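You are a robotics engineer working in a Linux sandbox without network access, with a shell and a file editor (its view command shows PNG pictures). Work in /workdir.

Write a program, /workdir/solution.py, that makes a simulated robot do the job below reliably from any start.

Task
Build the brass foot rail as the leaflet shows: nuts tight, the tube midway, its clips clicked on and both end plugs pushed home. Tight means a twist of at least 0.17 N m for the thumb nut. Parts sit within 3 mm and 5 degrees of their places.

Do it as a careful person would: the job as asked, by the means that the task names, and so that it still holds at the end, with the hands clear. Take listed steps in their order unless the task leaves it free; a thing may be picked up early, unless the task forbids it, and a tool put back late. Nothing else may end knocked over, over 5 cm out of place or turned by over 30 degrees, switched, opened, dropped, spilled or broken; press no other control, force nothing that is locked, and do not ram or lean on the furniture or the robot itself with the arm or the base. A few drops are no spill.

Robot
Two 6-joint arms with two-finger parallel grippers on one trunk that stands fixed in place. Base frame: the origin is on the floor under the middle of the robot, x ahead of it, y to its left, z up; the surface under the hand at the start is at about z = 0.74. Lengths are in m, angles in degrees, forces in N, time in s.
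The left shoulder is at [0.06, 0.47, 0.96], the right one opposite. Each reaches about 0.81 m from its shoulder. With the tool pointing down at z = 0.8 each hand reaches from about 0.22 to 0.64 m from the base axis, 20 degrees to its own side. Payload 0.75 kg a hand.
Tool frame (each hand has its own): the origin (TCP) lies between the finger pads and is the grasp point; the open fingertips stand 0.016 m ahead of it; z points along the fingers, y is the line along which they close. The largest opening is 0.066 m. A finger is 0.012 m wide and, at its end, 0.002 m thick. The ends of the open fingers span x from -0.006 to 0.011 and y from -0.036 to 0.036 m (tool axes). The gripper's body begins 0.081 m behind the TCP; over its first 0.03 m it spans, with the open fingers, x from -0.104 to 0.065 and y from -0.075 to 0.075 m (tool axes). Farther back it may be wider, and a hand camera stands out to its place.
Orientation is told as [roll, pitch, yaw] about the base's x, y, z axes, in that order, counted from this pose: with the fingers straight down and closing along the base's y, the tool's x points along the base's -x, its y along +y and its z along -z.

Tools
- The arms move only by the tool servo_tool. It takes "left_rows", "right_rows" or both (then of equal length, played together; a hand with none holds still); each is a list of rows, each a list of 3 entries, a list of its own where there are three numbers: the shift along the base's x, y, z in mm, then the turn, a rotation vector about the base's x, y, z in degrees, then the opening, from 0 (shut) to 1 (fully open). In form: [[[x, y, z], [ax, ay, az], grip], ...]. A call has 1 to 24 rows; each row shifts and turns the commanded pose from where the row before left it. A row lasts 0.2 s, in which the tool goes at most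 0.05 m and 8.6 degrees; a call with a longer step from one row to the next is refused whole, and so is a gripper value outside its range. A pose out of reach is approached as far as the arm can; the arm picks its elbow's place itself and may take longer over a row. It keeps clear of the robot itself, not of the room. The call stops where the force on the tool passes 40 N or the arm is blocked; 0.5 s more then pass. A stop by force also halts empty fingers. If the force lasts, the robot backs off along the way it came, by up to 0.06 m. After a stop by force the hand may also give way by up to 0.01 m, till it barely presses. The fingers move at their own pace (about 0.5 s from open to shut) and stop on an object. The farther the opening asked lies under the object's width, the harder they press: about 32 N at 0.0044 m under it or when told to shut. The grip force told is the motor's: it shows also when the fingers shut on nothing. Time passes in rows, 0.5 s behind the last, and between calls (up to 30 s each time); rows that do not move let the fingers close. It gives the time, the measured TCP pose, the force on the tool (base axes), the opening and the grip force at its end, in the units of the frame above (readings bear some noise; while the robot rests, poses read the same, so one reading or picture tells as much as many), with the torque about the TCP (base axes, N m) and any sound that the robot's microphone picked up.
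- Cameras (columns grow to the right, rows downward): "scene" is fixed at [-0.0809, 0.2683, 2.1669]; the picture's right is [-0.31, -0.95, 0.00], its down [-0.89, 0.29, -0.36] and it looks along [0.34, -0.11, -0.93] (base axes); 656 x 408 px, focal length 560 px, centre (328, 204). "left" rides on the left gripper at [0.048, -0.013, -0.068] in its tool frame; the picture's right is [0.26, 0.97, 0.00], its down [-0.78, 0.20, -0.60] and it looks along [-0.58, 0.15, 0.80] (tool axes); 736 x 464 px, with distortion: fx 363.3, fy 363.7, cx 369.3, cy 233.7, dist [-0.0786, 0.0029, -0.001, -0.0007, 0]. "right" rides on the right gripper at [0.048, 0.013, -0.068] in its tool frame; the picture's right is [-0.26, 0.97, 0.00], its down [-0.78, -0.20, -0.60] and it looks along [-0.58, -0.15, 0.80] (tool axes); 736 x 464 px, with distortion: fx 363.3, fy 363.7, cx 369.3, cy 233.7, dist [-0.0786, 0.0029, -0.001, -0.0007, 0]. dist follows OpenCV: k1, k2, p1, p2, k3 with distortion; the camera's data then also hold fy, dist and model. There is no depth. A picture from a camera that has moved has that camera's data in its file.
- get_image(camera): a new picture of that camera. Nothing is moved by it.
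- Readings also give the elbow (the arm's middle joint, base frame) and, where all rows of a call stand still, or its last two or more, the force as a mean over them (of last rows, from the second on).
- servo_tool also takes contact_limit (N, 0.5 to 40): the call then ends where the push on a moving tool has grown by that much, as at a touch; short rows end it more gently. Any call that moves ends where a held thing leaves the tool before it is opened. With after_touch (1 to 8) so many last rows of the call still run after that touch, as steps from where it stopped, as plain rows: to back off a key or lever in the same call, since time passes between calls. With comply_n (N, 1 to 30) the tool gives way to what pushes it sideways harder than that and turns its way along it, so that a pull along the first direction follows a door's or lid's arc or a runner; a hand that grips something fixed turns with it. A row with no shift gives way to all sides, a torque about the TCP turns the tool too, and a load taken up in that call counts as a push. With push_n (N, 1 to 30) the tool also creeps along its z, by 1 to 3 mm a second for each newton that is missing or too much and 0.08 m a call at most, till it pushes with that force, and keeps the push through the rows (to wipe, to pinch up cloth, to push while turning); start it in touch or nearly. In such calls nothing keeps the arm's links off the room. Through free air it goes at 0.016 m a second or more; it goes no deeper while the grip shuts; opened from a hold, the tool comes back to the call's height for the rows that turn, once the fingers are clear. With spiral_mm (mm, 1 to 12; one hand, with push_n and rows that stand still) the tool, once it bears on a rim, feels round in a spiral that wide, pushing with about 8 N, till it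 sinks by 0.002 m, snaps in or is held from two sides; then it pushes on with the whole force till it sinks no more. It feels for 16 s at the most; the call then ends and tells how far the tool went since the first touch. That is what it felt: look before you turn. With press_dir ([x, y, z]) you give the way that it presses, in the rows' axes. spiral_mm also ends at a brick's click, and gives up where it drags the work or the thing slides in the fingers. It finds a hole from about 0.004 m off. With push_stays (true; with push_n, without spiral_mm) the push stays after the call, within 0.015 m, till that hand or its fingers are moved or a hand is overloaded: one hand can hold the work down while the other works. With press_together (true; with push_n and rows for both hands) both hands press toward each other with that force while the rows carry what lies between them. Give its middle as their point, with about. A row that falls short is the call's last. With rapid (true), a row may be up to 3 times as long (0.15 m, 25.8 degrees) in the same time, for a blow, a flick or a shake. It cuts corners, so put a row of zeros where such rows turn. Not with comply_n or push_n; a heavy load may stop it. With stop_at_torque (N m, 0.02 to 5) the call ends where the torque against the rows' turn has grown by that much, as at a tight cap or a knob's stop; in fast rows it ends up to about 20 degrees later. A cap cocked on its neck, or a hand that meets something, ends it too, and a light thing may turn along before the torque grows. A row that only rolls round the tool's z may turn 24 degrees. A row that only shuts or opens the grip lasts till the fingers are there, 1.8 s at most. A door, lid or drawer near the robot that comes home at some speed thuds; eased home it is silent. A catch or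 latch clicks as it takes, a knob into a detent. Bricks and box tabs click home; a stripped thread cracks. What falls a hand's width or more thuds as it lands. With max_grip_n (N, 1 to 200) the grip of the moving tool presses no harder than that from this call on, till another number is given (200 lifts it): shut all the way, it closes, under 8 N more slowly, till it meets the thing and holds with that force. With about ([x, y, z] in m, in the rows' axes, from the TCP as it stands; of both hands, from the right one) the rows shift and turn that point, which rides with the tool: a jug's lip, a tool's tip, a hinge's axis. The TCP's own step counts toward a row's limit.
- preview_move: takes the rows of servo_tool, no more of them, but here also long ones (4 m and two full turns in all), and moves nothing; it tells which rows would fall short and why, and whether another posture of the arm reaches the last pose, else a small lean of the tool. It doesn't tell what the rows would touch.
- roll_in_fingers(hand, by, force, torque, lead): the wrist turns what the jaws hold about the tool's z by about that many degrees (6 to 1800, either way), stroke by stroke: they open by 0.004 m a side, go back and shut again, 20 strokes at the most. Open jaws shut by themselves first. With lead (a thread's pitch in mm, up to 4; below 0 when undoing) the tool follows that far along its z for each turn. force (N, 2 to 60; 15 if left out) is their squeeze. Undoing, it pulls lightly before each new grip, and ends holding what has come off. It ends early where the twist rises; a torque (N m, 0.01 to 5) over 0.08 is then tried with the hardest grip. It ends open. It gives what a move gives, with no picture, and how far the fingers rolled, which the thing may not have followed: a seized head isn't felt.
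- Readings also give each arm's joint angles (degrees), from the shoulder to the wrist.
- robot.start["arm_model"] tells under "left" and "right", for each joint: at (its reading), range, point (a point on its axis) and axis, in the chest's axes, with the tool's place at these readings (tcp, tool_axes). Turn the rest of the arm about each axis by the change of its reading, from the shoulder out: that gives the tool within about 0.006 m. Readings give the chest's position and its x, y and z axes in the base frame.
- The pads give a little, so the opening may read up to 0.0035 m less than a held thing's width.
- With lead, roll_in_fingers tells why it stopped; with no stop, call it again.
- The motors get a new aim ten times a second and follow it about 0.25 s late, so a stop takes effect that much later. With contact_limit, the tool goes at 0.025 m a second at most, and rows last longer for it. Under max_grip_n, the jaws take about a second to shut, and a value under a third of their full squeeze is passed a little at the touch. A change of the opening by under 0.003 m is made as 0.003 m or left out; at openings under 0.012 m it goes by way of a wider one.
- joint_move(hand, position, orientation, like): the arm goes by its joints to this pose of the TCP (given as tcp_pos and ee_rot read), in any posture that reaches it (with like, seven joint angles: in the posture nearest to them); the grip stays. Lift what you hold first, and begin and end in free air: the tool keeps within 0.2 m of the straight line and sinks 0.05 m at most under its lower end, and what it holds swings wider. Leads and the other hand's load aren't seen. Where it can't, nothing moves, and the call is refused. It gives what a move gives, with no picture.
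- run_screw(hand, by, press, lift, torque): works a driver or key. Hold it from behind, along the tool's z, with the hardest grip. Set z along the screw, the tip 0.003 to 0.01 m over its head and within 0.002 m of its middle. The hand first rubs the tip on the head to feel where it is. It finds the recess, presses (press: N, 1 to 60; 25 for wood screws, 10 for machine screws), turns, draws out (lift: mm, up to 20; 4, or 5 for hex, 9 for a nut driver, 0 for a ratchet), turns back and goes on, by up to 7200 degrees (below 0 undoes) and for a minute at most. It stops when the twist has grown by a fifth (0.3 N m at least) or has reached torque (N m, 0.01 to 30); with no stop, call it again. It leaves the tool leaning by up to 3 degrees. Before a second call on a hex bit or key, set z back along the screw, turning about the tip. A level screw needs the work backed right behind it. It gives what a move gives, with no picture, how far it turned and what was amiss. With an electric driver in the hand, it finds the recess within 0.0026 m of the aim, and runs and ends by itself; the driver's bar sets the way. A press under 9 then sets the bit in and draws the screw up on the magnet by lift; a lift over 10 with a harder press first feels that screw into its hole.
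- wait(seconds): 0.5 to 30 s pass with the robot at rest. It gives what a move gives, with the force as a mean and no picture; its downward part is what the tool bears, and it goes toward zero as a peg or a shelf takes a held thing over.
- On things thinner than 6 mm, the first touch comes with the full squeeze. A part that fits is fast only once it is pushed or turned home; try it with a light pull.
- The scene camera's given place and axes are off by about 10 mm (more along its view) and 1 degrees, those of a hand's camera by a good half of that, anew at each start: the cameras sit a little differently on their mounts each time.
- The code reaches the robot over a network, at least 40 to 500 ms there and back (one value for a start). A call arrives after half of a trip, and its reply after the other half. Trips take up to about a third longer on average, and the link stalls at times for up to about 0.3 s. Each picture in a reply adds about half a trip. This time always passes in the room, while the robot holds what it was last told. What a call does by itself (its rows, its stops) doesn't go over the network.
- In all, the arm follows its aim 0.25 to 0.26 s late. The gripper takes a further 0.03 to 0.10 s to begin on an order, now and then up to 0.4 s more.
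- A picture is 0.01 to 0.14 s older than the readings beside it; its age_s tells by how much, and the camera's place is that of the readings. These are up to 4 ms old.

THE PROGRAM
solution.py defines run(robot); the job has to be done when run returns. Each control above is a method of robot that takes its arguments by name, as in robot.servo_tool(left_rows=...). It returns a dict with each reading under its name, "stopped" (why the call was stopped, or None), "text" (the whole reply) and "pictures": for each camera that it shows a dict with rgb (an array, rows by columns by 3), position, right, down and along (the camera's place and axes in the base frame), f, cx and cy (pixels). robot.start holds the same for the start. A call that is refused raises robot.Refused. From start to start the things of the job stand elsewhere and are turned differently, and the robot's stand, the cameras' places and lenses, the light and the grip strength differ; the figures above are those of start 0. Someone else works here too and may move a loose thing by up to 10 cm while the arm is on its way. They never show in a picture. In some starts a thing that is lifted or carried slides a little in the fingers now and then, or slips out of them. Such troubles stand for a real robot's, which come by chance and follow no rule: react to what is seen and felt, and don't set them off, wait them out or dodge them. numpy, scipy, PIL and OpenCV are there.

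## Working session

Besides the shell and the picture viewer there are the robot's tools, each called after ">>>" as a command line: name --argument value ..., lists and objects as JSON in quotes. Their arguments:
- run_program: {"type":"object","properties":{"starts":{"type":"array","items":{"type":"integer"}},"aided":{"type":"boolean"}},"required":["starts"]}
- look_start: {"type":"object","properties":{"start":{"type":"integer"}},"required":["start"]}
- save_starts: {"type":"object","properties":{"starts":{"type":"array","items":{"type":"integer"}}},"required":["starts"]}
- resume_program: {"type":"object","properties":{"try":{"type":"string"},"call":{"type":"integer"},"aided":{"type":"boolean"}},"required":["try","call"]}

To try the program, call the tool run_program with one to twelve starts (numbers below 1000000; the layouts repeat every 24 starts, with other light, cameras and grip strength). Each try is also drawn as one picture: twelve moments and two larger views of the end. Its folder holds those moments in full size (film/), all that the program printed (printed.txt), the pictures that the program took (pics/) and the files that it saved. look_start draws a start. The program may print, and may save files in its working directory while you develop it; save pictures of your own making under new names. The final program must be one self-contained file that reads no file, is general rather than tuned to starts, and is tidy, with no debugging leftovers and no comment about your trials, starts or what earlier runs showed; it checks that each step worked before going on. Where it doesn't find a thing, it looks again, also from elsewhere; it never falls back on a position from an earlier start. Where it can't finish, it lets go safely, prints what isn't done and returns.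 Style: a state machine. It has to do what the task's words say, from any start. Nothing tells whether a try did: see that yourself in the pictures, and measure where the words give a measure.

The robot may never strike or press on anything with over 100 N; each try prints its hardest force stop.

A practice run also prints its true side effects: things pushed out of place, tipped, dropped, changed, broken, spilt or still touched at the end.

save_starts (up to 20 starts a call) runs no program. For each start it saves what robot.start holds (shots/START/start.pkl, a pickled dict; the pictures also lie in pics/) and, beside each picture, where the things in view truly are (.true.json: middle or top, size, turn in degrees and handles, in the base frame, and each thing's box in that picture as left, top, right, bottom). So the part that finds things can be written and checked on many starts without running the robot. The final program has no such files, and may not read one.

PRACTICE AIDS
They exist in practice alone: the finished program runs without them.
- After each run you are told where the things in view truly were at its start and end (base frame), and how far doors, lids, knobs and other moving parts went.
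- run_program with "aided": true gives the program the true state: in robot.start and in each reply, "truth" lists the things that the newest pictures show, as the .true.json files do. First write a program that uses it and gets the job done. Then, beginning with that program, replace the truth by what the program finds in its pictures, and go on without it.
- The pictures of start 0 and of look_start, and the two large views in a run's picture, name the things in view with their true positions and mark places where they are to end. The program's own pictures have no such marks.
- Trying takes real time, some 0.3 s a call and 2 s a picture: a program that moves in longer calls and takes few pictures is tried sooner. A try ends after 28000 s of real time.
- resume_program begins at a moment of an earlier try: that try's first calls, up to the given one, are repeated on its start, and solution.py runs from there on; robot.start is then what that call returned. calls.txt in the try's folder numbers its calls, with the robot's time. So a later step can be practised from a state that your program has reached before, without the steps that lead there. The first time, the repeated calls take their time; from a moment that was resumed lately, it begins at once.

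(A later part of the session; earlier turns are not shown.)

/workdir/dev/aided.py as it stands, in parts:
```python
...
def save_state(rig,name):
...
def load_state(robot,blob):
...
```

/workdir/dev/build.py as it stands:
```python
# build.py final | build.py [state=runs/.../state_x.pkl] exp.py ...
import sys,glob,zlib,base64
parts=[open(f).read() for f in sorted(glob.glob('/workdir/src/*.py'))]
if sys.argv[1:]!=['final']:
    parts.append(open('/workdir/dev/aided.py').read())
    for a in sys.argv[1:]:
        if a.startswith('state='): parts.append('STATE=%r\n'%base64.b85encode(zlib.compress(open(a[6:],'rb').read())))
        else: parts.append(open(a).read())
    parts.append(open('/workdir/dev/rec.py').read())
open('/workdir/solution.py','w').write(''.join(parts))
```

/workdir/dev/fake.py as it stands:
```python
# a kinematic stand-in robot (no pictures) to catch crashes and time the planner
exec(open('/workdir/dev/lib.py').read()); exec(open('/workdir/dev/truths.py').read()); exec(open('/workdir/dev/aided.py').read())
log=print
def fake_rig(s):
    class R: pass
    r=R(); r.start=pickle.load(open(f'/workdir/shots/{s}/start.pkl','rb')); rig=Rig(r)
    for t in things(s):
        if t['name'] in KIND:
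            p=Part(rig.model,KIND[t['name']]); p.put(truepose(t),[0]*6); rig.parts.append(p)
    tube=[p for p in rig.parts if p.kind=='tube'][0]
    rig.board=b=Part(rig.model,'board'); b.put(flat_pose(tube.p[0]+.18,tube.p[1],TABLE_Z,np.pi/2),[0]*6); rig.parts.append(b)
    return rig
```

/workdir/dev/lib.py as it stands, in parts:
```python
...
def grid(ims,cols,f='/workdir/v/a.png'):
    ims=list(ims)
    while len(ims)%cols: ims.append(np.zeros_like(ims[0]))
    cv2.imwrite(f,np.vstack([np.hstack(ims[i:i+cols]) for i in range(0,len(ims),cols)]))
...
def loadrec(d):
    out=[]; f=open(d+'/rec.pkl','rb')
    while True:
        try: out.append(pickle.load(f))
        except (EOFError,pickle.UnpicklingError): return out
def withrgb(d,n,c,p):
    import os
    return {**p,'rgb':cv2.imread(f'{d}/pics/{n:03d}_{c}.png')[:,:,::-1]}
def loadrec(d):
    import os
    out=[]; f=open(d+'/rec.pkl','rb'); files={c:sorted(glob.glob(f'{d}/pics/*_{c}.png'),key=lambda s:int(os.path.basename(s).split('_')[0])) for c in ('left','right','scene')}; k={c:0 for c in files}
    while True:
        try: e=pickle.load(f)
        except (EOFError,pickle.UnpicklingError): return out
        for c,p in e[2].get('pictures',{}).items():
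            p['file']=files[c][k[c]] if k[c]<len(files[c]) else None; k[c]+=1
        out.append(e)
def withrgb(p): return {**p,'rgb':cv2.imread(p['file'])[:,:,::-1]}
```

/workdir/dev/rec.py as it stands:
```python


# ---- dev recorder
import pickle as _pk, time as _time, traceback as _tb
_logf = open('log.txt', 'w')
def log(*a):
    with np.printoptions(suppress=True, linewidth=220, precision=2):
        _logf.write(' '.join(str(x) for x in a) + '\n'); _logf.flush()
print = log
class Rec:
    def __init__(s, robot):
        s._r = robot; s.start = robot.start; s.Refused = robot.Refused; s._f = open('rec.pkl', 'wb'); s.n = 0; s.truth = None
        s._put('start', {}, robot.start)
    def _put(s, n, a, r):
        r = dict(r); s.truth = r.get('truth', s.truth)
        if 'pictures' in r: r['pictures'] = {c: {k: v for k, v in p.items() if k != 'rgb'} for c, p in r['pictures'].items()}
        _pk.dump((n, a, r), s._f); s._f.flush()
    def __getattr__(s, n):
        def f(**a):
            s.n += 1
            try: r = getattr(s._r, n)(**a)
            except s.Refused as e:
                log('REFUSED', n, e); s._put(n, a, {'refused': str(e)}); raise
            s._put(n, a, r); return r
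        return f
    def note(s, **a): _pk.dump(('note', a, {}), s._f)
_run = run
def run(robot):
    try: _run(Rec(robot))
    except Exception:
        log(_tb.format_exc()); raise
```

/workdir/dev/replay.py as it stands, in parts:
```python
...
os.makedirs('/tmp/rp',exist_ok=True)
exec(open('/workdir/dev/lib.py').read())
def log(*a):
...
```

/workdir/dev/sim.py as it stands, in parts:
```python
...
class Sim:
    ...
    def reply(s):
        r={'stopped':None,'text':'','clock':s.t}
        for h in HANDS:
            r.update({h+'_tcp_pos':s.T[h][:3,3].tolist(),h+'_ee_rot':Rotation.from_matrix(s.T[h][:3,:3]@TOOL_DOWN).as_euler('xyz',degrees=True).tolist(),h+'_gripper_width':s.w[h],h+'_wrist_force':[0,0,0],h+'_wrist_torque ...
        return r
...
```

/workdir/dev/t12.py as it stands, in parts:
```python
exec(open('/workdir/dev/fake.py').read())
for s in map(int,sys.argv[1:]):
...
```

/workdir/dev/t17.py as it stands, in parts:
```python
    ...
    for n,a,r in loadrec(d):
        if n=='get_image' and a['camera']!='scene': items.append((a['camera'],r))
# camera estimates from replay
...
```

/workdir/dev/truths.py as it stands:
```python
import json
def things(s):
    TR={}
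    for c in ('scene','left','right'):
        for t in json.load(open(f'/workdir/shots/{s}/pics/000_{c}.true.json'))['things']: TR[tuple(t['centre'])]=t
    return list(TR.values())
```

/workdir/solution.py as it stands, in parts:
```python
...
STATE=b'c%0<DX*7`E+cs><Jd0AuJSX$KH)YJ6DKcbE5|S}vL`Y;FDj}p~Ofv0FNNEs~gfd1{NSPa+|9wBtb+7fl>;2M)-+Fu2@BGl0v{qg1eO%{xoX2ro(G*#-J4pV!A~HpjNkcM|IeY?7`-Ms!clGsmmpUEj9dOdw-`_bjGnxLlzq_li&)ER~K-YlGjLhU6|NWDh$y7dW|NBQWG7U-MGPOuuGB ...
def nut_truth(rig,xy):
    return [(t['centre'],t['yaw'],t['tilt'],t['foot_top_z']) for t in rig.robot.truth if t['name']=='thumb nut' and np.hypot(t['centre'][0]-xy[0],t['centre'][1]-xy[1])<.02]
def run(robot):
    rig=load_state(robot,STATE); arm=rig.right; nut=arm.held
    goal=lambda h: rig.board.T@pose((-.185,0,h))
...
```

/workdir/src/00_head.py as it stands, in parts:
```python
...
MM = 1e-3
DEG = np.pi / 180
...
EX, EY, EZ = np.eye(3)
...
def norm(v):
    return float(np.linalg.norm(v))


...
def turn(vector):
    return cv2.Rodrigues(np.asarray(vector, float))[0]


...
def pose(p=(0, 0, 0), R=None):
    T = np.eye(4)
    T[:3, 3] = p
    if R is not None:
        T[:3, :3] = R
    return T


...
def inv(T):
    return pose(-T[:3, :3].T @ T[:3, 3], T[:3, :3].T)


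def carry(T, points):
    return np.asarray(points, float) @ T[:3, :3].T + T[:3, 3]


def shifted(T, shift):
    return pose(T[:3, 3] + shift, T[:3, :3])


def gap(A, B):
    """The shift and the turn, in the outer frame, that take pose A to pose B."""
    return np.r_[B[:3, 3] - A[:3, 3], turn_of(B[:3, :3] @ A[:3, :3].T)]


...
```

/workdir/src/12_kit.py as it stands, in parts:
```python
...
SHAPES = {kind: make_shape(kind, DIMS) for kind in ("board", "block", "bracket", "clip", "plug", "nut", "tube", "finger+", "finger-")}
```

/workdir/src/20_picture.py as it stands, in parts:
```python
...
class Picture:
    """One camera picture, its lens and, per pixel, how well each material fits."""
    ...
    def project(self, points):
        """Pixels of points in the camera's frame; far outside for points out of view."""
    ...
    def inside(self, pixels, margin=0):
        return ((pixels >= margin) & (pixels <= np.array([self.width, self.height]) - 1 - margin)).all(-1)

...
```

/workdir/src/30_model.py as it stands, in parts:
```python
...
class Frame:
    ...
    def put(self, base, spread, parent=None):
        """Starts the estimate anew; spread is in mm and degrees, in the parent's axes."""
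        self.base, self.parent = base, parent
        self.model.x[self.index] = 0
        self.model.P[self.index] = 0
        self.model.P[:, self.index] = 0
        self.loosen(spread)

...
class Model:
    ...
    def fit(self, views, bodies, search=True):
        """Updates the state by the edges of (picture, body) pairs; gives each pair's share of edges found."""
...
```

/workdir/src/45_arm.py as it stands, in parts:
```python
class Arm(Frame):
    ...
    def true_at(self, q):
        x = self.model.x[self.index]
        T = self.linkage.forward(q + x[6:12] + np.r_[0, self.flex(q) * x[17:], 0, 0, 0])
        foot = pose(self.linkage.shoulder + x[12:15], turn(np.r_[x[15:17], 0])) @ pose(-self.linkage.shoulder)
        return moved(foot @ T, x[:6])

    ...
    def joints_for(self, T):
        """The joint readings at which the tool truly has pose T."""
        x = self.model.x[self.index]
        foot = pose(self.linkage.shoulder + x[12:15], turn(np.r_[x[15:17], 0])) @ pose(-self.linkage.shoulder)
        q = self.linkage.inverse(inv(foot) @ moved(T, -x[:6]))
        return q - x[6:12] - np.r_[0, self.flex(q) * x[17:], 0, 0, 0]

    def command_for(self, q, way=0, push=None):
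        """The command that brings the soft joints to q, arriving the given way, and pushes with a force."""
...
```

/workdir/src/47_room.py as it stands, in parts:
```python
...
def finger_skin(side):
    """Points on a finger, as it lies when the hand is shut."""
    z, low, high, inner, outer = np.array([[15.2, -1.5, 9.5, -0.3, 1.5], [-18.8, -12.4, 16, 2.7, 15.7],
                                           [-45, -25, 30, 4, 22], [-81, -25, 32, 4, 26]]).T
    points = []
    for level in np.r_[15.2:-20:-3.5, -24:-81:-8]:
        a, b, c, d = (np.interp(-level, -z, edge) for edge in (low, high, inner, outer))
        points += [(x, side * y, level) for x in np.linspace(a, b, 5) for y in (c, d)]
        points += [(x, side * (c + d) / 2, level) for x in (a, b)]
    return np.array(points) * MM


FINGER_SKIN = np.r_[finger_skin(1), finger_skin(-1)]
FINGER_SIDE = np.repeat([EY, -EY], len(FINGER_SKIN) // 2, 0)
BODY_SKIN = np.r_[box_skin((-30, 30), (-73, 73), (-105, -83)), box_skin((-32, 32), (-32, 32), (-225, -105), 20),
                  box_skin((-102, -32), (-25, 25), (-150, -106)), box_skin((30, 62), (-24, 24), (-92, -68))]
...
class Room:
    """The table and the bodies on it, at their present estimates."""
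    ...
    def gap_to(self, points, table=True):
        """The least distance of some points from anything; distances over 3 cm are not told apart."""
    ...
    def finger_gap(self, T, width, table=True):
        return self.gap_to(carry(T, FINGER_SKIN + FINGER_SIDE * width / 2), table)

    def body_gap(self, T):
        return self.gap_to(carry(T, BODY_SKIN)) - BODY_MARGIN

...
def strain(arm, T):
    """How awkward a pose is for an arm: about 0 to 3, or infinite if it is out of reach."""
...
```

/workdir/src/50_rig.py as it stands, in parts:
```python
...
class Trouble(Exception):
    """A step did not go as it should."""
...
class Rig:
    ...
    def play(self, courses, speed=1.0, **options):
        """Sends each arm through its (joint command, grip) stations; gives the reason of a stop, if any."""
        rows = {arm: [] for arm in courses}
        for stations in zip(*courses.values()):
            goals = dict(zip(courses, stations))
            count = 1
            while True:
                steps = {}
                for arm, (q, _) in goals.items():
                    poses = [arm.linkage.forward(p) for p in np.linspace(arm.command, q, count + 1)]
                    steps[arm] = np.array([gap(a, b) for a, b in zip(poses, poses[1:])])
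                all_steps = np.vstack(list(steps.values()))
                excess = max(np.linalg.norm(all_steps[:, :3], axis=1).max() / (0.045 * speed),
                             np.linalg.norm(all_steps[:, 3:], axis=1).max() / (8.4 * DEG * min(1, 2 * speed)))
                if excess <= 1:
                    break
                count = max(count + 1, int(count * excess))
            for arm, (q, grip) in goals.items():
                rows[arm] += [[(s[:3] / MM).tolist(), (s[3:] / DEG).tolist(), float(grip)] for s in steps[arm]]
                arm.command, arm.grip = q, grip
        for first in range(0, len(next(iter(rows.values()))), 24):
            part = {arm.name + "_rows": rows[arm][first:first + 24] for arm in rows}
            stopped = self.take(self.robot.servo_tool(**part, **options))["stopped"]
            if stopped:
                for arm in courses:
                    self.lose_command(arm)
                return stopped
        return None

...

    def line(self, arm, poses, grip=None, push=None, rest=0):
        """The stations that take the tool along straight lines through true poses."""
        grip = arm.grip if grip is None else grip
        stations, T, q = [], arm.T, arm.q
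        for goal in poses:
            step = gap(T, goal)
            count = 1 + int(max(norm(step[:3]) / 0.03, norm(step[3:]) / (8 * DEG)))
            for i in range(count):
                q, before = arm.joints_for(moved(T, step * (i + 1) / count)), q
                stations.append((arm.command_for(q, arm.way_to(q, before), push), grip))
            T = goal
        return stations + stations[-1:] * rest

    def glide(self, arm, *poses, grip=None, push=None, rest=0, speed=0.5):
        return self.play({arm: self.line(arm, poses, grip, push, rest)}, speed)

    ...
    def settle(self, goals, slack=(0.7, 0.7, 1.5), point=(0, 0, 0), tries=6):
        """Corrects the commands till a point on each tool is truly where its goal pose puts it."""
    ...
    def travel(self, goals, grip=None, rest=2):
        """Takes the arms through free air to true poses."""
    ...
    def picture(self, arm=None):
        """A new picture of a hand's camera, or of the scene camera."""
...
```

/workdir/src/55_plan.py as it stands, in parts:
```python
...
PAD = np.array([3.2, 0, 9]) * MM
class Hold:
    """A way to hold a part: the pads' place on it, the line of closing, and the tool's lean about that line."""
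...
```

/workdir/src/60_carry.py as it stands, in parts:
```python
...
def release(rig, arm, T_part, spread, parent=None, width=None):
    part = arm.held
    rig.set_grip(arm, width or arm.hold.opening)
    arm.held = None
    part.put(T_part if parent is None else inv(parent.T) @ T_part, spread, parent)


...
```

```bash
cd /workdir; cat > dev/t19.py <<'E'
exec(open('/workdir/dev/fake.py').read())
sh=SHAPES['bracket']; sh.solids=[s for s in sh.solids[1:]]
for s,x,name in ((10,-.085,'right'),(10,.085,'left'),(4,-.085,'right'),(4,.085,'left'),(13,-.085,'left'),(13,-.085,'right'),(7,.085,'right'),(7,.085,'left')):
    rig=fake_rig(s); B=rig.board.T; arm=getattr(rig,name)
    br=[p for p in rig.parts if p.kind=='bracket']
    for p,side in zip(br,(-1,1)): p.put(B@pose((side*.135,0,BRACKET_Z)),[0]*6)
    room=Room(br); seat=B@pose((x,0,PLATE_Z)); res={}
    for lean in list(range(-48,-8,3))+list(range(9,49,3)):
        for tau in (0,7,-7,14,-14):
            h=Hold((0,0,12),EY,21.6,lean); tool=pose((0,0,.012))@pose(R=turn(EX*tau*DEG))@pose((0,0,-.012))@h.tool
            low=carry(tool,FINGER_SKIN+FINGER_SIDE*.011)[:,2].min(); tool=shifted(tool,EZ*(.003-abs(tau)/14*.001-low))
            P=[seat@pose(R=turn(-EZ*a*DEG))@tool for a in np.arange(0,360,5)]
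            g=np.array([min(room.finger_gap(T,.027),room.body_gap(T)+.005) if strain(arm,T)<np.inf else -1 for T in P])
            for n in (4,6,9,12):
                m=np.min([np.roll(g,-k) for k in range(n+1)],0)
                key=(n*5,abs(tau)); i=m.argmax(); z=P[(i+n//2)%72][:3,2]
                if m.max()>res.get(key,(-2,))[0]: res[key]=(m.max(),lean,tau,round(np.arctan2(z[1],z[0])/DEG))
    print(s,name,x,'D',round(norm((seat[:3,3]-arm.linkage.shoulder)[:2]),3))
    for t in (0,7,14): print('   tau',t,' | '.join(f'{n}: gap {res[n,t][0]*1e3:.1f} {res[n,t][1:]}' for n in (20,30,45,60)))
E
python3 dev/t19.py
```

```text
10 right -0.085 D 0.655
   tau 0 20: gap 8.1 (48, 0, -15) | 30: gap 3.4 (-45, 0, -10) | 45: gap -1.9 (42, 0, 0) | 60: gap -5.1 (-21, 0, 35)
   tau 7 20: gap 9.9 (48, 7, -16) | 30: gap 4.1 (48, 7, -11) | 45: gap 0.6 (-18, -7, 39) | 60: gap -0.9 (-21, -7, 37)
   tau 14 20: gap 7.7 (-12, -14, 26) | 30: gap 5.5 (-15, -14, 23) | 45: gap 4.2 (-18, -14, 23) | 60: gap 1.5 (-21, -14, 23)
10 left 0.085 D 0.689
   tau 0 20: gap 0.0 (-42, 0, -5) | 30: gap -4.4 (45, 0, -10) | 45: gap -8.3 (-39, 0, -20) | 60: gap -9.2 (-42, 0, -25)
   tau 7 20: gap 0.0 (48, -7, -4) | 30: gap -4.7 (39, 7, -14) | 45: gap -5.5 (-30, 7, -33) | 60: gap -7.4 (-33, 7, -39)
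   tau 14 20: gap -1.3 (24, -14, -36) | 30: gap -1.5 (-27, 14, -30) | 45: gap -1.5 (-27, 14, -35) | 60: gap -3.2 (-30, 14, -37)
4 right -0.085 D 0.643
   tau 0 20: gap 5.9 (-45, 0, -10) | 30: gap 1.1 (-48, 0, -5) | 45: gap -3.6 (-18, 0, 55) | 60: gap -3.6 (-18, 0, 45)
   tau 7 20: gap 7.5 (39, 7, -14) | 30: gap 2.9 (12, 7, 45) | 45: gap 2.4 (-15, -7, 46) | 60: gap 2.0 (-15, -7, 41)
   tau 14 20: gap 7.9 (9, 14, 18) | 30: gap 7.2 (-12, -14, 21) | 45: gap 5.2 (-15, -14, 23) | 60: gap 2.1 (-21, -14, 18)
4 left 0.085 D 0.619
   tau 0 20: gap 12.4 (48, 0, 25) | 30: gap 8.1 (-39, 0, 20) | 45: gap 1.6 (-27, 0, 15) | 60: gap 0.2 (-9, 0, -35)
   tau 7 20: gap 13.0 (-48, 7, 21) | 30: gap 7.5 (39, -7, 19) | 45: gap 5.0 (-9, 7, -37) | 60: gap 4.7 (-9, 7, -22)
   tau 14 20: gap 13.4 (39, -14, 27) | 30: gap 8.7 (-9, 14, -13) | 45: gap 8.0 (-9, 14, 2) | 60: gap 6.7 (-12, 14, -6)
13 left -0.085 D 0.697
   tau 0 20: gap 22.1 (-48, 0, -75) | 30: gap 19.9 (-48, 0, -70) | 45: gap 17.7 (-48, 0, -60) | 60: gap 15.8 (-48, 0, -55)
   tau 7 20: gap 23.4 (-42, 7, -72) | 30: gap 21.1 (-42, 7, -67) | 45: gap 18.6 (-42, 7, -57) | 60: gap 15.9 (-48, -7, -51)
   tau 14 20: gap 25.0 (-33, 14, -65) | 30: gap 22.7 (-33, 14, -60) | 45: gap 19.5 (-42, 14, -55) | 60: gap 17.1 (-45, -14, -54)
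13 right -0.085 D 0.676
   tau 0 20: gap 0.0 (39, 0, 5) | 30: gap -4.4 (45, 0, 10) | 45: gap -8.3 (-39, 0, 30) | 60: gap -9.2 (-42, 0, 60)
   tau 7 20: gap 0.0 (48, 7, 4) | 30: gap -2.4 (-24, -7, 45) | 45: gap -3.8 (-27, -7, 52) | 60: gap -5.5 (-30, -7, 48)
   tau 14 20: gap 2.1 (-21, -14, 38) | 30: gap 0.2 (-24, -14, 46) | 45: gap 0.2 (-24, -14, 41) | 60: gap -3.2 (-30, -14, 37)
7 right 0.085 D 0.69
   tau 0 20: gap 22.2 (-42, 0, 75) | 30: gap 20.0 (-42, 0, 70) | 45: gap 17.8 (-42, 0, 65) | 60: gap 15.8 (-48, 0, 55)
   tau 7 20: gap 23.6 (-36, -7, 70) | 30: gap 21.3 (-36, -7, 65) | 45: gap 18.6 (-42, -7, 62) | 60: gap 16.2 (-45, 7, 57)
   tau 14 20: gap 25.9 (-36, -14, 72) | 30: gap 23.7 (-36, -14, 67) | 45: gap 20.6 (-36, -14, 62) | 60: gap 17.1 (-45, 14, 54)
7 left 0.085 D 0.683
   tau 0 20: gap -1.1 (48, 0, -5) | 30: gap -4.5 (48, 0, -10) | 45: gap -8.3 (-39, 0, -20) | 60: gap -9.2 (-42, 0, -30)
   tau 7 20: gap -1.6 (45, 7, -7) | 30: gap -3.8 (-27, 7, -37) | 45: gap -5.5 (-30, 7, -33) | 60: gap -5.5 (-30, 7, -43)
   tau 14 20: gap 0.4 (21, -14, -38) | 30: gap 0.2 (-24, 14, -41) | 45: gap -1.5 (-27, 14, -35) | 60: gap -4.4 (-30, 14, -42)
```

```bash
cd /workdir
cat > dev/e4.py <<'E'
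def run(robot):
    import pickle
    rig=load_state(robot,STATE); L,R=rig.left,rig.right
    base=pose((.36,.06,.93),np.c_[EZ,np.cross(-EY,EZ),-EY])
    q=L.joints_for(base); log(q/DEG)
    q[5]=-150*DEG; rig.travel({L:L.true_at(q)},grip=.7)
    best=None
    for yaw in range(0,360,15):
        Rc=turn(EZ*yaw*DEG)@np.diag([1.,-1,-1]); 
        for sh in ((0,0),):
            C=pose((.36,.09,.93+.17),Rc@turn(EX*-12*DEG)); T=C@inv(R.camera.local)
            d=carry(T,np.r_[BODY_SKIN,FINGER_SKIN+FINGER_SIDE*.033]); rad=np.hypot(d[:,0]-.36,d[:,2]-.93); clear=np.where(d[:,1]>.12,rad-.11,np.where(d[:,1]>.02,rad-.06,1)).min()
            c=strain(R,T)-clear*50
            if best is None or c<best[0]: best=(c,T,clear,yaw)
    log(best); rig.travel({R:best[1]}); out=[]
    for a in range(-150,151,20):
        c=L.command.copy(); c[5]=a*DEG; rig.play({L:[(c,.7)]*3})
        pic=rig.picture(R); f=rig.model.fit([(pic,x) for x in L.fingers],rig.parts+L.fingers+R.fingers)
        log(a,np.round(f,2),rig.model.x[L.index[:6]]/U); out.append((inv(L.T)@R.camera.T,L.width))
    pickle.dump(out,open('carve.pkl','wb'))
E
python3 dev/build.py state=runs/011_start9/state_a.pkl dev/e4.py
```

```text
(no output)
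```

>>> resume_program --try "011_start9" --call 30 --aided true

```text
start 9: the program ran to its end; ended at 83 s after 35 calls; force stops 0; side effects: none; picture: runs/015_start9/film.png
truly, at the start (base frame, m): oak block middle [0.392, 0.429, 0.749], turned 0.0 degrees; rail bracket middle [0.635, -0.364, 0.766], turned 103.0 degrees; oak block middle [0.372, 0.273, 0.749], turned -91.0 degrees; rail bracket middle [0.306, -0.294, 0.766], turned 120.0 degrees; brass tube middle [0.28, 0.02, 0.771], turned 180.0 degrees; end plug middle [0.499, -0.29, 0.762], turned -101.0 degrees; end plug middle [0.315, -0.42, 0.762], turned -88.0 degrees; thumb nut middle [0.229, 0.016, 0.746], turned -89.0 degrees; thumb nut middle [0.333, -0.052, 0.746], turned 180.0 degrees; thumb nut middle [0.386, -0.043, 0.746], turned -55.0 degrees; thumb nut middle [0.527, -0.344, 0.746], turned -105.0 degrees; saddle clip middle [0.449, 0.285, 0.757], turned -25.0 degrees; saddle clip middle [0.562, 0.336, 0.757], turned 148.0 degrees; leaflet middle [0.689, 0.015, 0.873], turned -94.0 degrees
truly, at the end (base frame, m): oak block middle [0.392, 0.429, 0.749], turned 0.0 degrees; rail bracket middle [0.635, -0.364, 0.766], turned 103.0 degrees; oak block middle [0.372, 0.273, 0.749], turned -91.0 degrees; rail bracket middle [0.306, -0.294, 0.766], turned 120.0 degrees; brass tube middle [0.28, 0.02, 0.771], turned 180.0 degrees; end plug middle [0.499, -0.29, 0.762], turned -101.0 degrees; end plug middle [0.315, -0.42, 0.762], turned -88.0 degrees; thumb nut middle [0.229, 0.016, 0.746], turned -89.0 degrees; thumb nut middle [0.333, -0.052, 0.746], turned 180.0 degrees; thumb nut middle [0.386, -0.043, 0.746], turned -55.0 degrees; thumb nut middle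 [0.527, -0.344, 0.746], turned -105.0 degrees; saddle clip middle [0.449, 0.285, 0.757], turned -25.0 degrees; saddle clip middle [0.562, 0.336, 0.757], turned 148.0 degrees; leaflet middle [0.689, 0.015, 0.873], turned -94.0 degrees
```

```bash
cd /workdir; d=$(ls -d runs/* | tail -1); cat $d/log.txt; python3 - $d <<'E'
import cv2,numpy as np,glob,sys
fs=sorted(glob.glob(sys.argv[1]+'/pics/*_right.png'))[-16::3]
ims=[cv2.resize(cv2.imread(f),None,fx=.6,fy=.6,interpolation=cv2.INTER_AREA) for f in fs]
cv2.imwrite('/workdir/v/a.png',np.vstack([np.hstack(ims[:3]),np.hstack(ims[3:6])]))
E
```

```text
[ -34.99   43.46  103.78 -118.22   74.58  -21.46]
(np.float64(-0.10932194253795502), array([[-0.02,  1.  ,  0.09,  0.35],
       [ 0.92, -0.02,  0.4 ,  0.07],
       [ 0.4 ,  0.09, -0.91,  1.01],
       [ 0.  ,  0.  ,  0.  ,  1.  ]]), np.float64(0.013151365417040026), 345)
-150 [0.48 0.41] [-0.03 -0.02  0.14 -0.    0.01  0.02]
-130 [0.27 0.41] [-0.06  0.08  0.1  -0.    0.01  0.03]
-110 [0.32 0.  ] [-0.06  0.2   0.04 -0.    0.01  0.02]
-90 [0.21 0.35] [-0.06  0.2   0.07 -0.   -0.01  0.02]
-70 [0.41 0.56] [ 0.01  0.1   0.05 -0.01  0.    0.01]
-50 [0.41 0.57] [ 0.23  0.11 -0.04 -0.    0.01 -0.  ]
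-30 [0.49 0.6 ] [ 0.3   0.02 -0.15  0.01 -0.01 -0.02]
-10 [0.41 0.19] [ 0.31  0.11 -0.07  0.01  0.   -0.03]
10 [0.44 0.22] [ 0.3   0.07 -0.03  0.01 -0.   -0.03]
30 [0.48 0.44] [ 0.36  0.01 -0.02  0.02 -0.02 -0.04]
50 [0.48 0.27] [ 0.32  0.1  -0.05  0.01 -0.01 -0.03]
70 [0.   0.33] [ 0.37  0.08 -0.04  0.   -0.   -0.03]
90 [0.32 0.22] [ 0.25 -0.11  0.18 -0.01 -0.04 -0.04]
110 [0.52 0.46] [ 0.14 -0.07  0.24 -0.   -0.03 -0.04]
130 [0.49 0.49] [ 0.07 -0.13  0.24 -0.   -0.01 -0.03]
150 [0.43 0.55] [ 0.02 -0.04  0.16  0.01  0.   -0.03]
```

View /workdir/v/a.png

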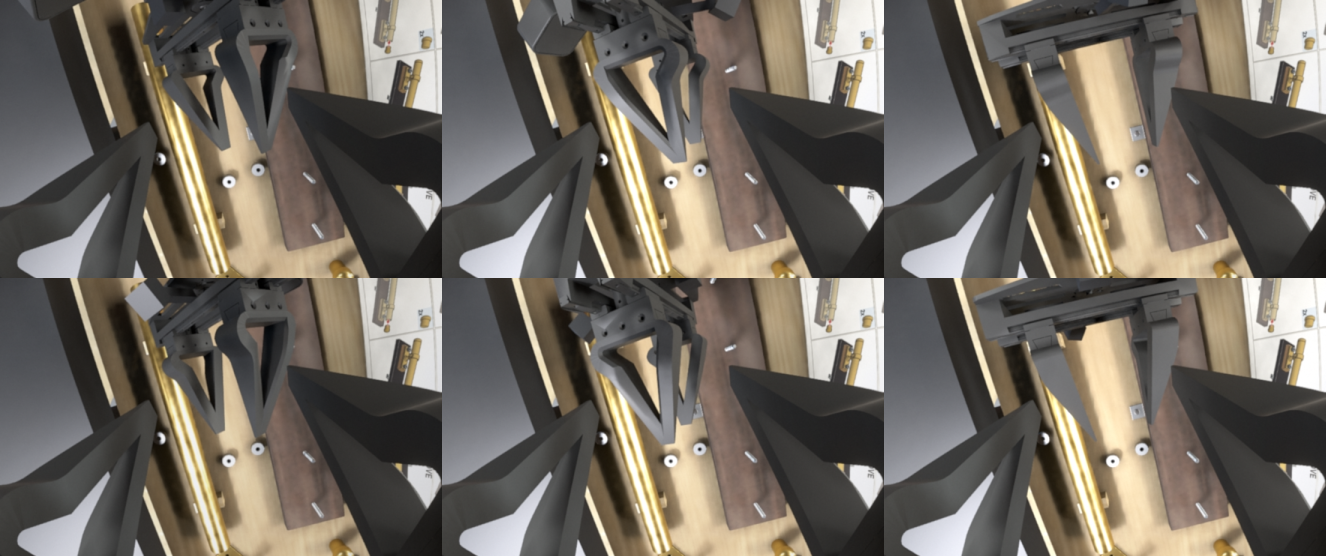

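```bash
cd /workdir; cat > dev/t20.py <<'E'
exec(open('dev/lib.py').read())
d='runs/015_start9'; C=pickle.load(open(d+'/carve.pkl','rb')); P=[withrgb(r['pictures']['right']) for n,a,r in loadrec(d) if n=='get_image'][-16:]
xs=np.arange(-45,50,.5); ys=np.arange(-8,36,.5); X,Y=np.meshgrid(xs,ys); ims=[]
M=[]
for p in P:
    pic=Picture(p,None); s=cv2.GaussianBlur(pic.rgb,(0,0),.7); M.append((pic,((s[...,0]-s[...,2])<7+.04*s[...,1])))
for z in (12,5,0,-5,-10,-15,-20,-25,-30,-35,-40,-45,-50,-55,-60,-65):
    miss=np.zeros(X.size)
    for (pic,m),(T,w) in zip(M,C):
        for s in (1,-1):
            pts=np.c_[X.ravel(),s*(Y.ravel()+w*500),np.full(X.size,z)]*MM; px=np.round(pic.project(carry(inv(T),pts))).astype(int)
            ok=pic.inside(px); miss+=ok&~m[px[:,1].clip(0,463),px[:,0].clip(0,735)]
    miss=miss.reshape(X.shape); ok=miss<=2
    im=np.dstack([np.clip(255-miss*40,0,255)]*3).astype(np.uint8); im=cv2.resize(im,None,fx=1.5,fy=1.5)
    cv2.putText(im,str(z),(2,14),0,.5,(0,255,0)); ims.append(im)
    if ok.any():
        print(z,'x',X[ok].min(),X[ok].max(),'y',Y[ok].min(),Y[ok].max(),'| ymax at x:',' '.join(f'{x}:{Y[ok&(X==x)].max():.0f}' for x in range(-30,36,5) if (ok&(X==x)).any()))
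grid(ims,4)
E
python3 dev/t20.py
```

```text
12 x -1.0 9.0 y 0.0 2.5 | ymax at x: 0:2 5:2
5 x -4.0 10.5 y 0.5 6.0 | ymax at x: 0:6 5:6 10:5
0 x -6.0 12.0 y 1.0 9.0 | ymax at x: -5:7 0:8 5:8 10:8
-5 x -8.0 13.5 y 2.0 10.5 | ymax at x: -5:10 0:9 5:10 10:10
-10 x -10.5 14.5 y 2.5 15.0 | ymax at x: -10:10 -5:12 10:12
-15 x -12.5 16.0 y 3.0 15.5 | ymax at x: -10:14 -5:14 10:15 15:12
-20 x -14.5 16.5 y 3.5 17.5 | ymax at x: -10:17 -5:13 10:16 15:16
-25 x -16.5 17.5 y 4.0 20.5 | ymax at x: -15:18 -10:19 -5:12 10:18 15:18
-30 x -18.5 19.0 y 4.5 22.0 | ymax at x: -15:21 -10:20 10:17 15:22
-35 x -20.5 20.0 y 5.0 24.0 | ymax at x: -20:18 -15:22 -10:18 10:16 15:23 20:16
-40 x -22.0 23.0 y 5.0 25.0 | ymax at x: -20:24 -15:24 -10:16 10:16 15:24 20:24
-45 x -24.0 27.5 y 5.5 25.5 | ymax at x: -20:25 -15:22 15:22 20:26 25:25
-50 x -26.0 29.0 y 6.0 26.0 | ymax at x: -25:19 -20:26 -15:20 20:23 25:26
-55 x -25.5 26.0 y 7.0 26.0 | ymax at x: -25:14 -20:26 -15:22 -10:16 15:18 20:26 25:13
-60 x -19.0 20.5 y 7.0 29.0 | ymax at x: -15:26 -10:27 -5:28 0:29 5:28 10:28 15:26 20:22
-65 x -18.0 20.0 y 7.5 29.0 | ymax at x: -15:26 -10:28 -5:28 0:28 5:28 10:28 15:26 20:16
```

View /workdir/v/a.png

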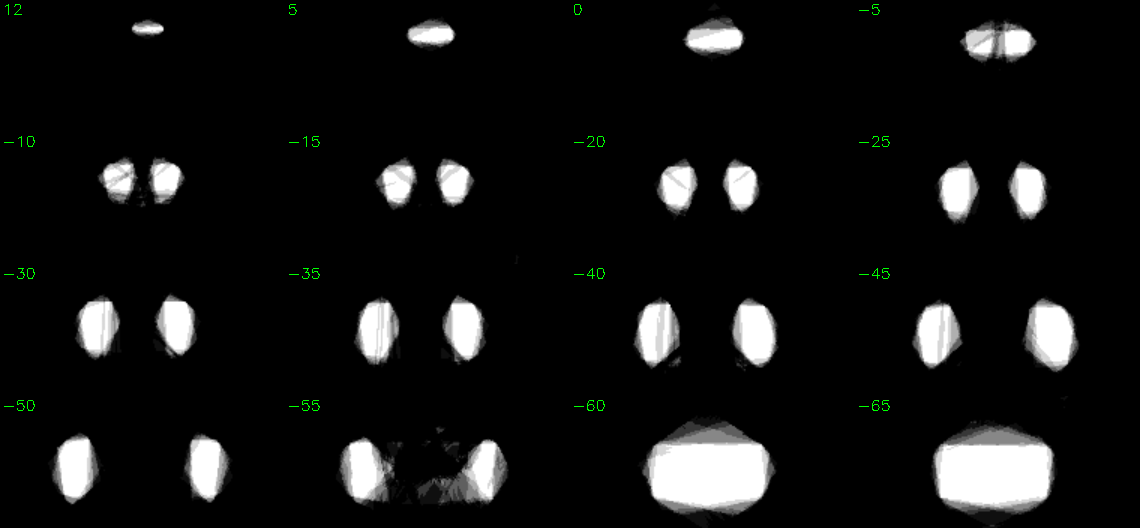

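```bash
cd /workdir
python3 - <<'E'
s=open('src/47_room.py').read()
s=s.replace("""[-18.8, -12.4, 16, 2.7, 15.7],
                                           [-45, -25, 30, 4, 22], [-81, -25, 32, 4, 26]]""","""[-20, -13.5, 17.5, 3.3, 16.3], [-35, -19.5, 22, 4.8, 22.3],
                                           [-50, -25, 28, 6, 25], [-62, -20, 21, 7, 27], [-81, -25, 30, 7, 27]]""")
s=s.replace("np.r_[15.2:-20:-3.5, -24:-81:-8]","np.r_[15.2:-45:-3.5, -50:-81:-8]")
open('src/47_room.py','w').write(s)
s=open('src/50_rig.py').read()
s=s.replace("""/ (8.4 * DEG * min(1, 2 * speed)))""","""/ (8.4 * DEG * min(2 * speed, 2 if options.get("rapid") else 1)))""")
s=s.replace("""    def line(self, arm, poses, grip=None, push=None, rest=0):""","""    def line(self, arm, poses, grip=None, push=None, rest=0, pace=8 * DEG):""").replace("norm(step[3:]) / (8 * DEG)))","norm(step[3:]) / pace))")
open('src/50_rig.py','w').write(s)
E
cat > src/70_nuts.py <<'E'


# ---------------------------------------------------------------- turning the nuts

BLOCK_Z, BRACKET_Z, PLATE_Z, THREAD_Z, STUD_Z = 0.0223, 0.0407, 0.0454, 0.052, 0.060
STROKE_OPENING = 0.0275


class Stroke:
    """A clockwise turn of the hand about a stud, from one bearing to another."""

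    def __init__(self, cost, arm, hold, first, last):
        self.cost, self.arm, self.hold, self.first, self.last = cost, arm, hold, first, last

    def poses(self, seat, pace):
        count = 2 + int((self.last - self.first) / pace)
        return [seat @ pose(R=turn(-EZ * a)) @ self.hold.tool for a in np.linspace(self.first, self.last, count)]


def plan_stroke(rig, nut, seat):
    """The longest stroke, with room to spare, that an arm can make round a nut on its seat."""
    room, step = rig.room(nut), 3 * DEG
    best = Stroke(np.inf, None, None, 0, 0)
    for lean in sorted(range(-60, 61, 6), key=abs):
        if best.cost < 1 + (lean / 40) ** 2:
            break
        hold = Hold((0, 0, 9.2 + min(abs(lean), 30) / 15), EY, 21.6, lean)
        poses = [seat @ pose(R=turn(-EZ * i * step)) @ hold.tool for i in range(120)]
        for arm in rig.arms:
            costs, rolls = np.array([strain(arm, T) for T in poses]) / 2, np.zeros(120)
            for i in np.flatnonzero(costs < np.inf):
                upper = carry(poses[i], (FINGER_SKIN + FINGER_SIDE * STROKE_OPENING / 2)[FINGER_SKIN[:, 2] < 0])
                spare = min(room.gap_to(upper), room.body_gap(poses[i]) + 0.004)
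                costs[i] += max(1 - spare / 0.004, 0) ** 2 * 4 if spare > -0.003 else np.inf
                rolls[i] = arm.joints_for(poses[i])[5]
            costs[np.abs(rolls - np.roll(rolls, 1)) > 4] = np.inf
            for count in range(4, 56):
                spans = costs[(np.arange(120)[:, None] + np.arange(count + 1)) % 120]
                total = 50 / count + 0.5 * (spans.mean(1) + spans.max(1)) + (lean / 40) ** 2
                if total.min() < best.cost:
                    best = Stroke(total.min(), arm, hold, total.argmin() * step, (total.argmin() + count) * step)
    if best.arm is None:
        raise Trouble("no hand has room to turn the nut")
    return best
E
cat > dev/t18.py <<'E'
exec(open('/workdir/dev/fake.py').read())
for s in (0,1,4,7,9,10,11,13):
    rig=fake_rig(s); B=rig.board.T
    for kind,z in (('block',BLOCK_Z),('bracket',BRACKET_Z)):
        for p,side in zip([p for p in rig.parts if p.kind==kind],(-1,1)): p.put(B@pose((side*.135,0,z)),[0]*6)
    nut=[p for p in rig.parts if p.kind=='nut'][0]; out=f'{s:2d} {B[0,3]:.2f} {B[1,3]:+.3f}'; t0=time.time()
    for x in (-.185,-.085,.085,.185):
        try:
            k=plan_stroke(rig,nut,B@pose((x,0,PLATE_Z))); P=k.poses(B@pose((x,0,PLATE_Z)),.05)
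            out+=f' | {k.arm.name[0]} lean {k.hold.lean:3d} span {(k.last-k.first)/DEG:3.0f} c {k.cost:4.1f} gap {min(rig.room(nut).finger_gap(T,STROKE_OPENING) for T in P)*1e3:4.1f}'
        except Trouble: out+=' | NONE'
    print(out,round(time.time()-t0,1))
E
python3 dev/t18.py
cat > dev/e3.py <<'E'
def nut_truth(rig,xy):
    return [(t['centre'],t['yaw'],t['tilt']) for t in rig.robot.truth if t['name']=='thumb nut' and np.hypot(t['centre'][0]-xy[0],t['centre'][1]-xy[1])<.02]
def run(robot):
    rig=load_state(robot,STATE); arm=rig.right; nut=arm.held
    seat=rig.board.T@pose((-.185,0,PLATE_Z))
    release(rig,arm,shifted(seat,EZ*.0066),[.2,.2,.5,0,0,0],rig.board,STROKE_OPENING)
    k=plan_stroke(rig,nut,seat); log(k.arm.name,k.hold.lean,k.first/DEG,k.last/DEG)
    P=k.poses(seat,16*DEG); rig.glide(arm,shifted(arm.T,EZ*.02)); rig.travel({arm:shifted(P[0],EZ*.025)}); rig.glide(arm,shifted(P[0],EZ*.002),rest=1)
    def show(tag,T,pic=True):
        if pic: rig.picture(arm)
        log(tag,gap(T,arm.T)/U,'lag',(arm.command-arm.q)[3:]/DEG,'w',arm.width,'F',arm.force,'M',arm.torque,nut_truth(rig,seat[:2,3]) if pic else '',[l for l in rig.reply['text'].split('\n') if l.split(':')[0] in ('sound','stopped','heard')],[x for x in rig.reply if not x.startswith(('left','right','chest','clock','text','stopped','pictures','truth'))])
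    for n in range(18):
        h=max(0,.002*(1-n/10)); C=[shifted(T,EZ*h) for T in P]
        rig.settle({arm:C[0]},(1.2,1.2,1.2),point=PAD,tries=3); show('start',C[0],False)
        rig.play({arm:[(arm.command,0)]+rig.line(arm,C[1:],0,-EZ*1,rest=1,pace=17*DEG)},rapid=True); show(f'end {n}',C[-1],n%4==0 or n>11)
        if n==12: save_state(rig,'h')
        o=STROKE_OPENING/arm.OPENING
        rig.play({arm:[(arm.command_for(arm.joints_for(C[-1])),o)]*2+rig.line(arm,C[-2::-1],o,rest=1,pace=17*DEG)},rapid=True)
E
python3 dev/build.py state=runs/013_start9/state_g.pkl dev/e3.py
```

```text
 0 0.51 +0.070 | r lean -12 span 138 c  1.3 gap  2.6 | l lean -36 span  90 c  2.7 gap  2.5 | l lean   6 span 165 c  1.1 gap  2.9 | l lean -12 span 165 c  1.1 gap  2.6 4.1
 1 0.51 -0.130 | r lean -12 span 162 c  1.1 gap  2.6 | r lean   6 span 165 c  1.1 gap  2.9 | r lean -18 span 102 c  1.9 gap  2.6 | l lean -18 span 108 c  1.8 gap  2.6 3.2
 4 0.56 +0.020 | r lean -12 span 123 c  1.5 gap  2.6 | l lean -48 span  36 c  6.2 gap  2.4 | l lean  30 span  36 c  5.3 gap  2.6 | l lean -12 span 138 c  1.3 gap  2.6 5.3
 7 0.56 -0.080 | r lean -12 span 162 c  1.1 gap  2.6 | r lean   0 span  78 c  2.3 gap  3.0 | r lean -42 span  75 c  3.4 gap  2.4 | l lean -18 span  93 c  2.0 gap  2.6 5.0
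 9 0.46 +0.020 | r lean -12 span 165 c  1.0 gap  2.6 | r lean   6 span 165 c  1.5 gap  2.8 | l lean   6 span 165 c  1.1 gap  2.9 | l lean -12 span 165 c  1.1 gap  2.6 3.7
10 0.61 -0.030 | r lean -18 span  93 c  2.0 gap  2.6 | r lean  36 span  24 c  7.7 gap  2.1 | l lean -54 span  21 c 14.1 gap -1.4 | l lean -24 span  84 c  2.4 gap  2.6 3.2
11 0.51 +0.120 | r lean -18 span 111 c  1.7 gap  2.6 | l lean -24 span  96 c  2.0 gap  2.6 | l lean   6 span 165 c  1.1 gap  2.9 | l lean -12 span 162 c  1.1 gap  2.6 3.2
13 0.56 +0.070 | r lean -18 span  99 c  1.9 gap  2.6 | l lean -42 span  69 c  3.7 gap  2.4 | l lean   0 span  78 c  2.6 gap  3.0 | l lean -12 span 162 c  1.1 gap  2.6 4.6
```

>>> resume_program --try "013_start9" --call 194 --aided true

```text
start 9: the program ran to its end; ended at 429 s after 63 calls; force stops 0; side effects: none; picture: runs/016_start9/film.png
truly, at the start (base frame, m): oak block middle [0.392, 0.429, 0.749], turned 0.0 degrees; rail bracket middle [0.635, -0.364, 0.766], turned 103.0 degrees; oak block middle [0.372, 0.273, 0.749], turned -91.0 degrees; rail bracket middle [0.306, -0.294, 0.766], turned 120.0 degrees; brass tube middle [0.28, 0.02, 0.771], turned 180.0 degrees; end plug middle [0.499, -0.29, 0.762], turned -101.0 degrees; end plug middle [0.315, -0.42, 0.762], turned -88.0 degrees; thumb nut middle [0.229, 0.016, 0.746], turned -89.0 degrees; thumb nut middle [0.333, -0.052, 0.746], turned 180.0 degrees; thumb nut middle [0.386, -0.043, 0.746], turned -55.0 degrees; thumb nut middle [0.527, -0.344, 0.746], turned -105.0 degrees; saddle clip middle [0.449, 0.285, 0.757], turned -25.0 degrees; saddle clip middle [0.562, 0.336, 0.757], turned 148.0 degrees; leaflet middle [0.689, 0.015, 0.873], turned -94.0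 degrees
truly, at the end (base frame, m): oak block middle [0.46, 0.155, 0.771], turned -90.0 degrees; rail bracket middle [0.459, -0.116, 0.807], turned 90.0 degrees; oak block middle [0.459, -0.116, 0.771], turned 90.0 degrees; rail bracket middle [0.46, 0.155, 0.807], turned -90.0 degrees; brass tube middle [0.28, 0.02, 0.771], turned 180.0 degrees; thumb nut middle [0.229, 0.016, 0.746], turned -89.0 degrees; thumb nut middle [0.333, -0.052, 0.746], turned 180.0 degrees; thumb nut middle [0.46, -0.165, 0.792], turned -31.0 degrees; saddle clip middle [0.449, 0.285, 0.757], turned -25.0 degrees; saddle clip middle [0.562, 0.336, 0.757], turned 148.0 degrees; leaflet middle [0.689, 0.015, 0.873], turned -94.0 degrees
```

```bash
cd /workdir; cat $(ls -d runs/* | tail -1)/log.txt
```

```text
right -12 282.0 447.0
start [-0.86 -0.84  0.11  0.05  0.12  0.24] lag [0.14 0.15 0.13] w 0.0278 F [0.8 1.3 3.2] M [-0.12  0.05  0.01]  [] []
end 0 [ 0.42  0.48 -0.8   0.19 -0.1  -0.02] lag [-0.26  0.61  0.38] w 0.0208 F [-4.9 -4.5  1.2] M [ 0.04 -0.01  0.09] [([0.46, -0.165, 0.797], -165.0, 0)] [] []
start [ 0.72 -0.41  0.99  0.19 -0.23 -0.2 ] lag [0.15 0.42 0.37] w 0.0278 F [10.9  7.1 -3.3] M [-0.09  0.03  0.  ]  [] []
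end 1 [-0.59  0.65  0.23 -0.29 -0.1   0.46] lag [0.08 0.26 0.5 ] w 0.02 F [-6.1 -5.8  4. ] M [0.04 0.14 0.08]  [] []
start [-0.64 -0.96 -0.37 -0.22  0.26 -0.01] lag [-0.1   0.28 -0.25] w 0.027 F [-8.6 -7.1  1.8] M [ 0.06 -0.05 -0.14]  [] []
end 2 [ 0.18  0.56 -0.69 -0.09 -0.09  0.21] lag [-0.08  0.46  0.42] w 0.0208 F [-4.2 -4.6  0.5] M [ 0.27 -0.03  0.09]  [] []
start [-1.56 -0.46  0.   -0.01  0.33  0.15] lag [0.04 0.44 0.72] w 0.0278 F [11.7  7.4 -2.9] M [-0.01  0.07  0.06]  [] []
end 3 [ 1.27  0.71 -0.38  0.03 -0.49 -0.05] lag [0.24 0.84 0.11] w 0.02 F [-3.3 -4.6  1.1] M [ 0.28 -0.03  0.07]  [] []
start [-0.16 -0.74 -0.88 -0.08 -0.07 -0.03] lag [-0.1   0.81  0.  ] w 0.027 F [-9.8 -7.6  1.6] M [ 0.09 -0.09 -0.15]  [] []
end 4 [-0.43  0.43 -1.65 -0.21  0.08 -0.17] lag [-0.06  0.27  0.21] w 0.0208 F [-7.4 -5.8  2.4] M [0.29 0.01 0.06] [([0.46, -0.165, 0.796], -91.0, 0)] [] []
start [-0.53 -0.46 -0.96 -0.26  0.07  0.3 ] lag [0.02 0.42 0.14] w 0.0278 F [-10.1  -7.1   1.2] M [ 0.09 -0.05 -0.07]  [] []
end 5 [-0.15  0.54 -1.61  0.1   0.12 -0.15] lag [-0.42  0.48  0.53] w 0.02 F [-5.8 -6.3  0.4] M [ 0.13 -0.05  0.07]  [] []
start [ 0.24 -0.44  0.31 -0.05  0.12 -0.05] lag [-0.21  0.3   0.02] w 0.027 F [-10.1  -7.9   0.8] M [ 0.1  -0.02 -0.12]  [] []
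end 6 [-0.62  0.53 -0.29 -0.11  0.21  0.  ] lag [-0.37  0.06  0.64] w 0.0208 F [-8.3 -8.5  4. ] M [0.18 0.   0.15]  [] []
start [ 0.44 -0.73  0.61  0.01 -0.09 -0.06] lag [-0.16  0.59  0.04] w 0.0278 F [-9.7 -6.1  0.7] M [ 0.05 -0.06 -0.13]  [] []
end 7 [-0.94  0.46 -0.11  0.11 -0.09 -0.14] lag [-0.21  0.6   0.29] w 0.02 F [-7.5 -7.7  4.1] M [0.18 0.06 0.08]  [] []
start [ 0.62 -1.13  0.61  0.11 -0.11 -0.07] lag [-0.23  0.7   0.15] w 0.027 F [-10.2  -7.5   2.3] M [ 0.09 -0.04 -0.17]  [] []
end 8 [-1.15  0.49 -0.17 -0.14  0.13  0.18] lag [-0.28  0.19  0.7 ] w 0.0208 F [-9.7 -8.   5.4] M [0.2  0.03 0.12] [([0.46, -0.165, 0.794], -20.0, 0)] [] []
start [ 0.84 -0.44 -0.78 -0.08 -0.08 -0.23] lag [0.23 0.29 0.42] w 0.0278 F [2.1 1.8 2.7] M [-0.02  0.01  0.12]  [] []
end 9 [-0.97  0.14 -1.53  0.19  0.23 -0.02] lag [-0.62  0.62  0.73] w 0.02 F [-6.5 -5.7  2.6] M [ 0.24 -0.04  0.1 ]  [] []
start [-0.36 -0.75  0.11 -0.04  0.13 -0.04] lag [-0.19  0.48 -0.05] w 0.027 F [-9.5 -6.9  1.6] M [ 0.11 -0.06 -0.15]  [] []
end 10 [-0.39  0.56 -0.56 -0.28 -0.21  0.08] lag [0.28 0.4  0.07] w 0.0208 F [-6.1 -6.2  1.9] M [0.22 0.   0.08]  [] []
start [-0.44 -0.16 -0.67 -0.26  0.06  0.01] lag [ 0.02  0.41 -0.25] w 0.0278 F [-10.6  -7.2   1.7] M [ 0.13 -0.01 -0.15]  [] []
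end 11 [-0.31  0.33 -1.08 -0.2   0.2  -0.12] lag [-0.21  0.08  0.35] w 0.02 F [-5.5 -5.4  1.5] M [0.   0.16 0.1 ]  [] []
start [ 0.85 -0.43  1.02 -0.01 -0.18  0.24] lag [-0.01  0.49  0.73] w 0.027 F [-4.9 -4.8  1.5] M [ 0.1  -0.02  0.06]  [] []
end 12 [-1.57  0.58 -0.19 -0.2   0.21  0.07] lag [-0.23  0.06  0.55] w 0.0208 F [-9.2 -8.6  5.9] M [ 0.19 -0.07  0.09] [([0.46, -0.165, 0.792], 52.0, 0)] [] []
SAVED h call 235
start [ 0.03 -0.35 -0.79 -0.14  0.13 -0.42] lag [-0.17  0.45 -0.36] w 0.0278 F [-10.5  -6.3   1.6] M [ 0.07 -0.02 -0.17]  [] []
end 13 [ 0.02  0.62 -1.52 -0.31 -0.08  0.35] lag [0.11 0.34 0.63] w 0.0208 F [-7.4 -6.1  2.8] M [ 0.15 -0.01  0.22] [([0.46, -0.165, 0.792], -19.0, 0)] [] []
start [ 0.16 -0.67 -0.96 -0.39  0.38 -0.37] lag [-0.07 -0.07 -0.42] w 0.0278 F [-10.4  -7.    1.8] M [ 0.08 -0.05 -0.18]  [] []
end 14 [-0.64  0.54 -1.45 -0.2   0.03  0.68] lag [-0.17  0.47  1.15] w 0.02 F [-6.6 -6.   4. ] M [ 0.1  -0.02  0.37] [([0.46, -0.165, 0.792], -31.0, 0)] [] []
start [ 0.44 -0.05  0.71 -0.05  0.13  0.05] lag [-0.16  0.15  0.07] w 0.027 F [-1.1 -1.2 -3.5] M [ 0.06 -0.08 -0.09]  [] []
end 15 [16.88  1.56  3.25  1.49 -2.53 -0.89] lag [-0.06  0.01 -0.02] w 0.0 F [-1.5 -1.2 -1.5] M [-0.12 -0.03 -0.06] [([0.46, -0.165, 0.792], -31.0, 0)] [] []
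start [ 0.14 -1.04 -0.87 -0.1  -0.16  0.08] lag [0.12 1.21 0.38] w 0.028 F [-10.2  -6.7   1.6] M [ 0.1  -0.07  0.05]  [] []
end 16 [ 0.89  0.9  -1.41 -0.51  0.49  0.7 ] lag [-0.33 -0.04  1.35] w 0.02 F [-6.3 -7.1  2. ] M [ 0.07 -0.05  0.32] [([0.46, -0.165, 0.792], -31.0, 0)] [] []
start [-0.76 -1.04  1.12 -0.06  0.02 -0.13] lag [0.31 1.14 0.28] w 0.027 F [11.6  6.6 -3.2] M [-0.12 -0.01  0.07]  [] []
end 17 [ 0.44  0.69 -0.74 -0.56  0.29  0.59] lag [-0.03  0.18  1.03] w 0.02 F [-6.3 -5.8  2.9] M [ 0.15 -0.04  0.31] [([0.46, -0.165, 0.792], -31.0, 0)] [] []
```

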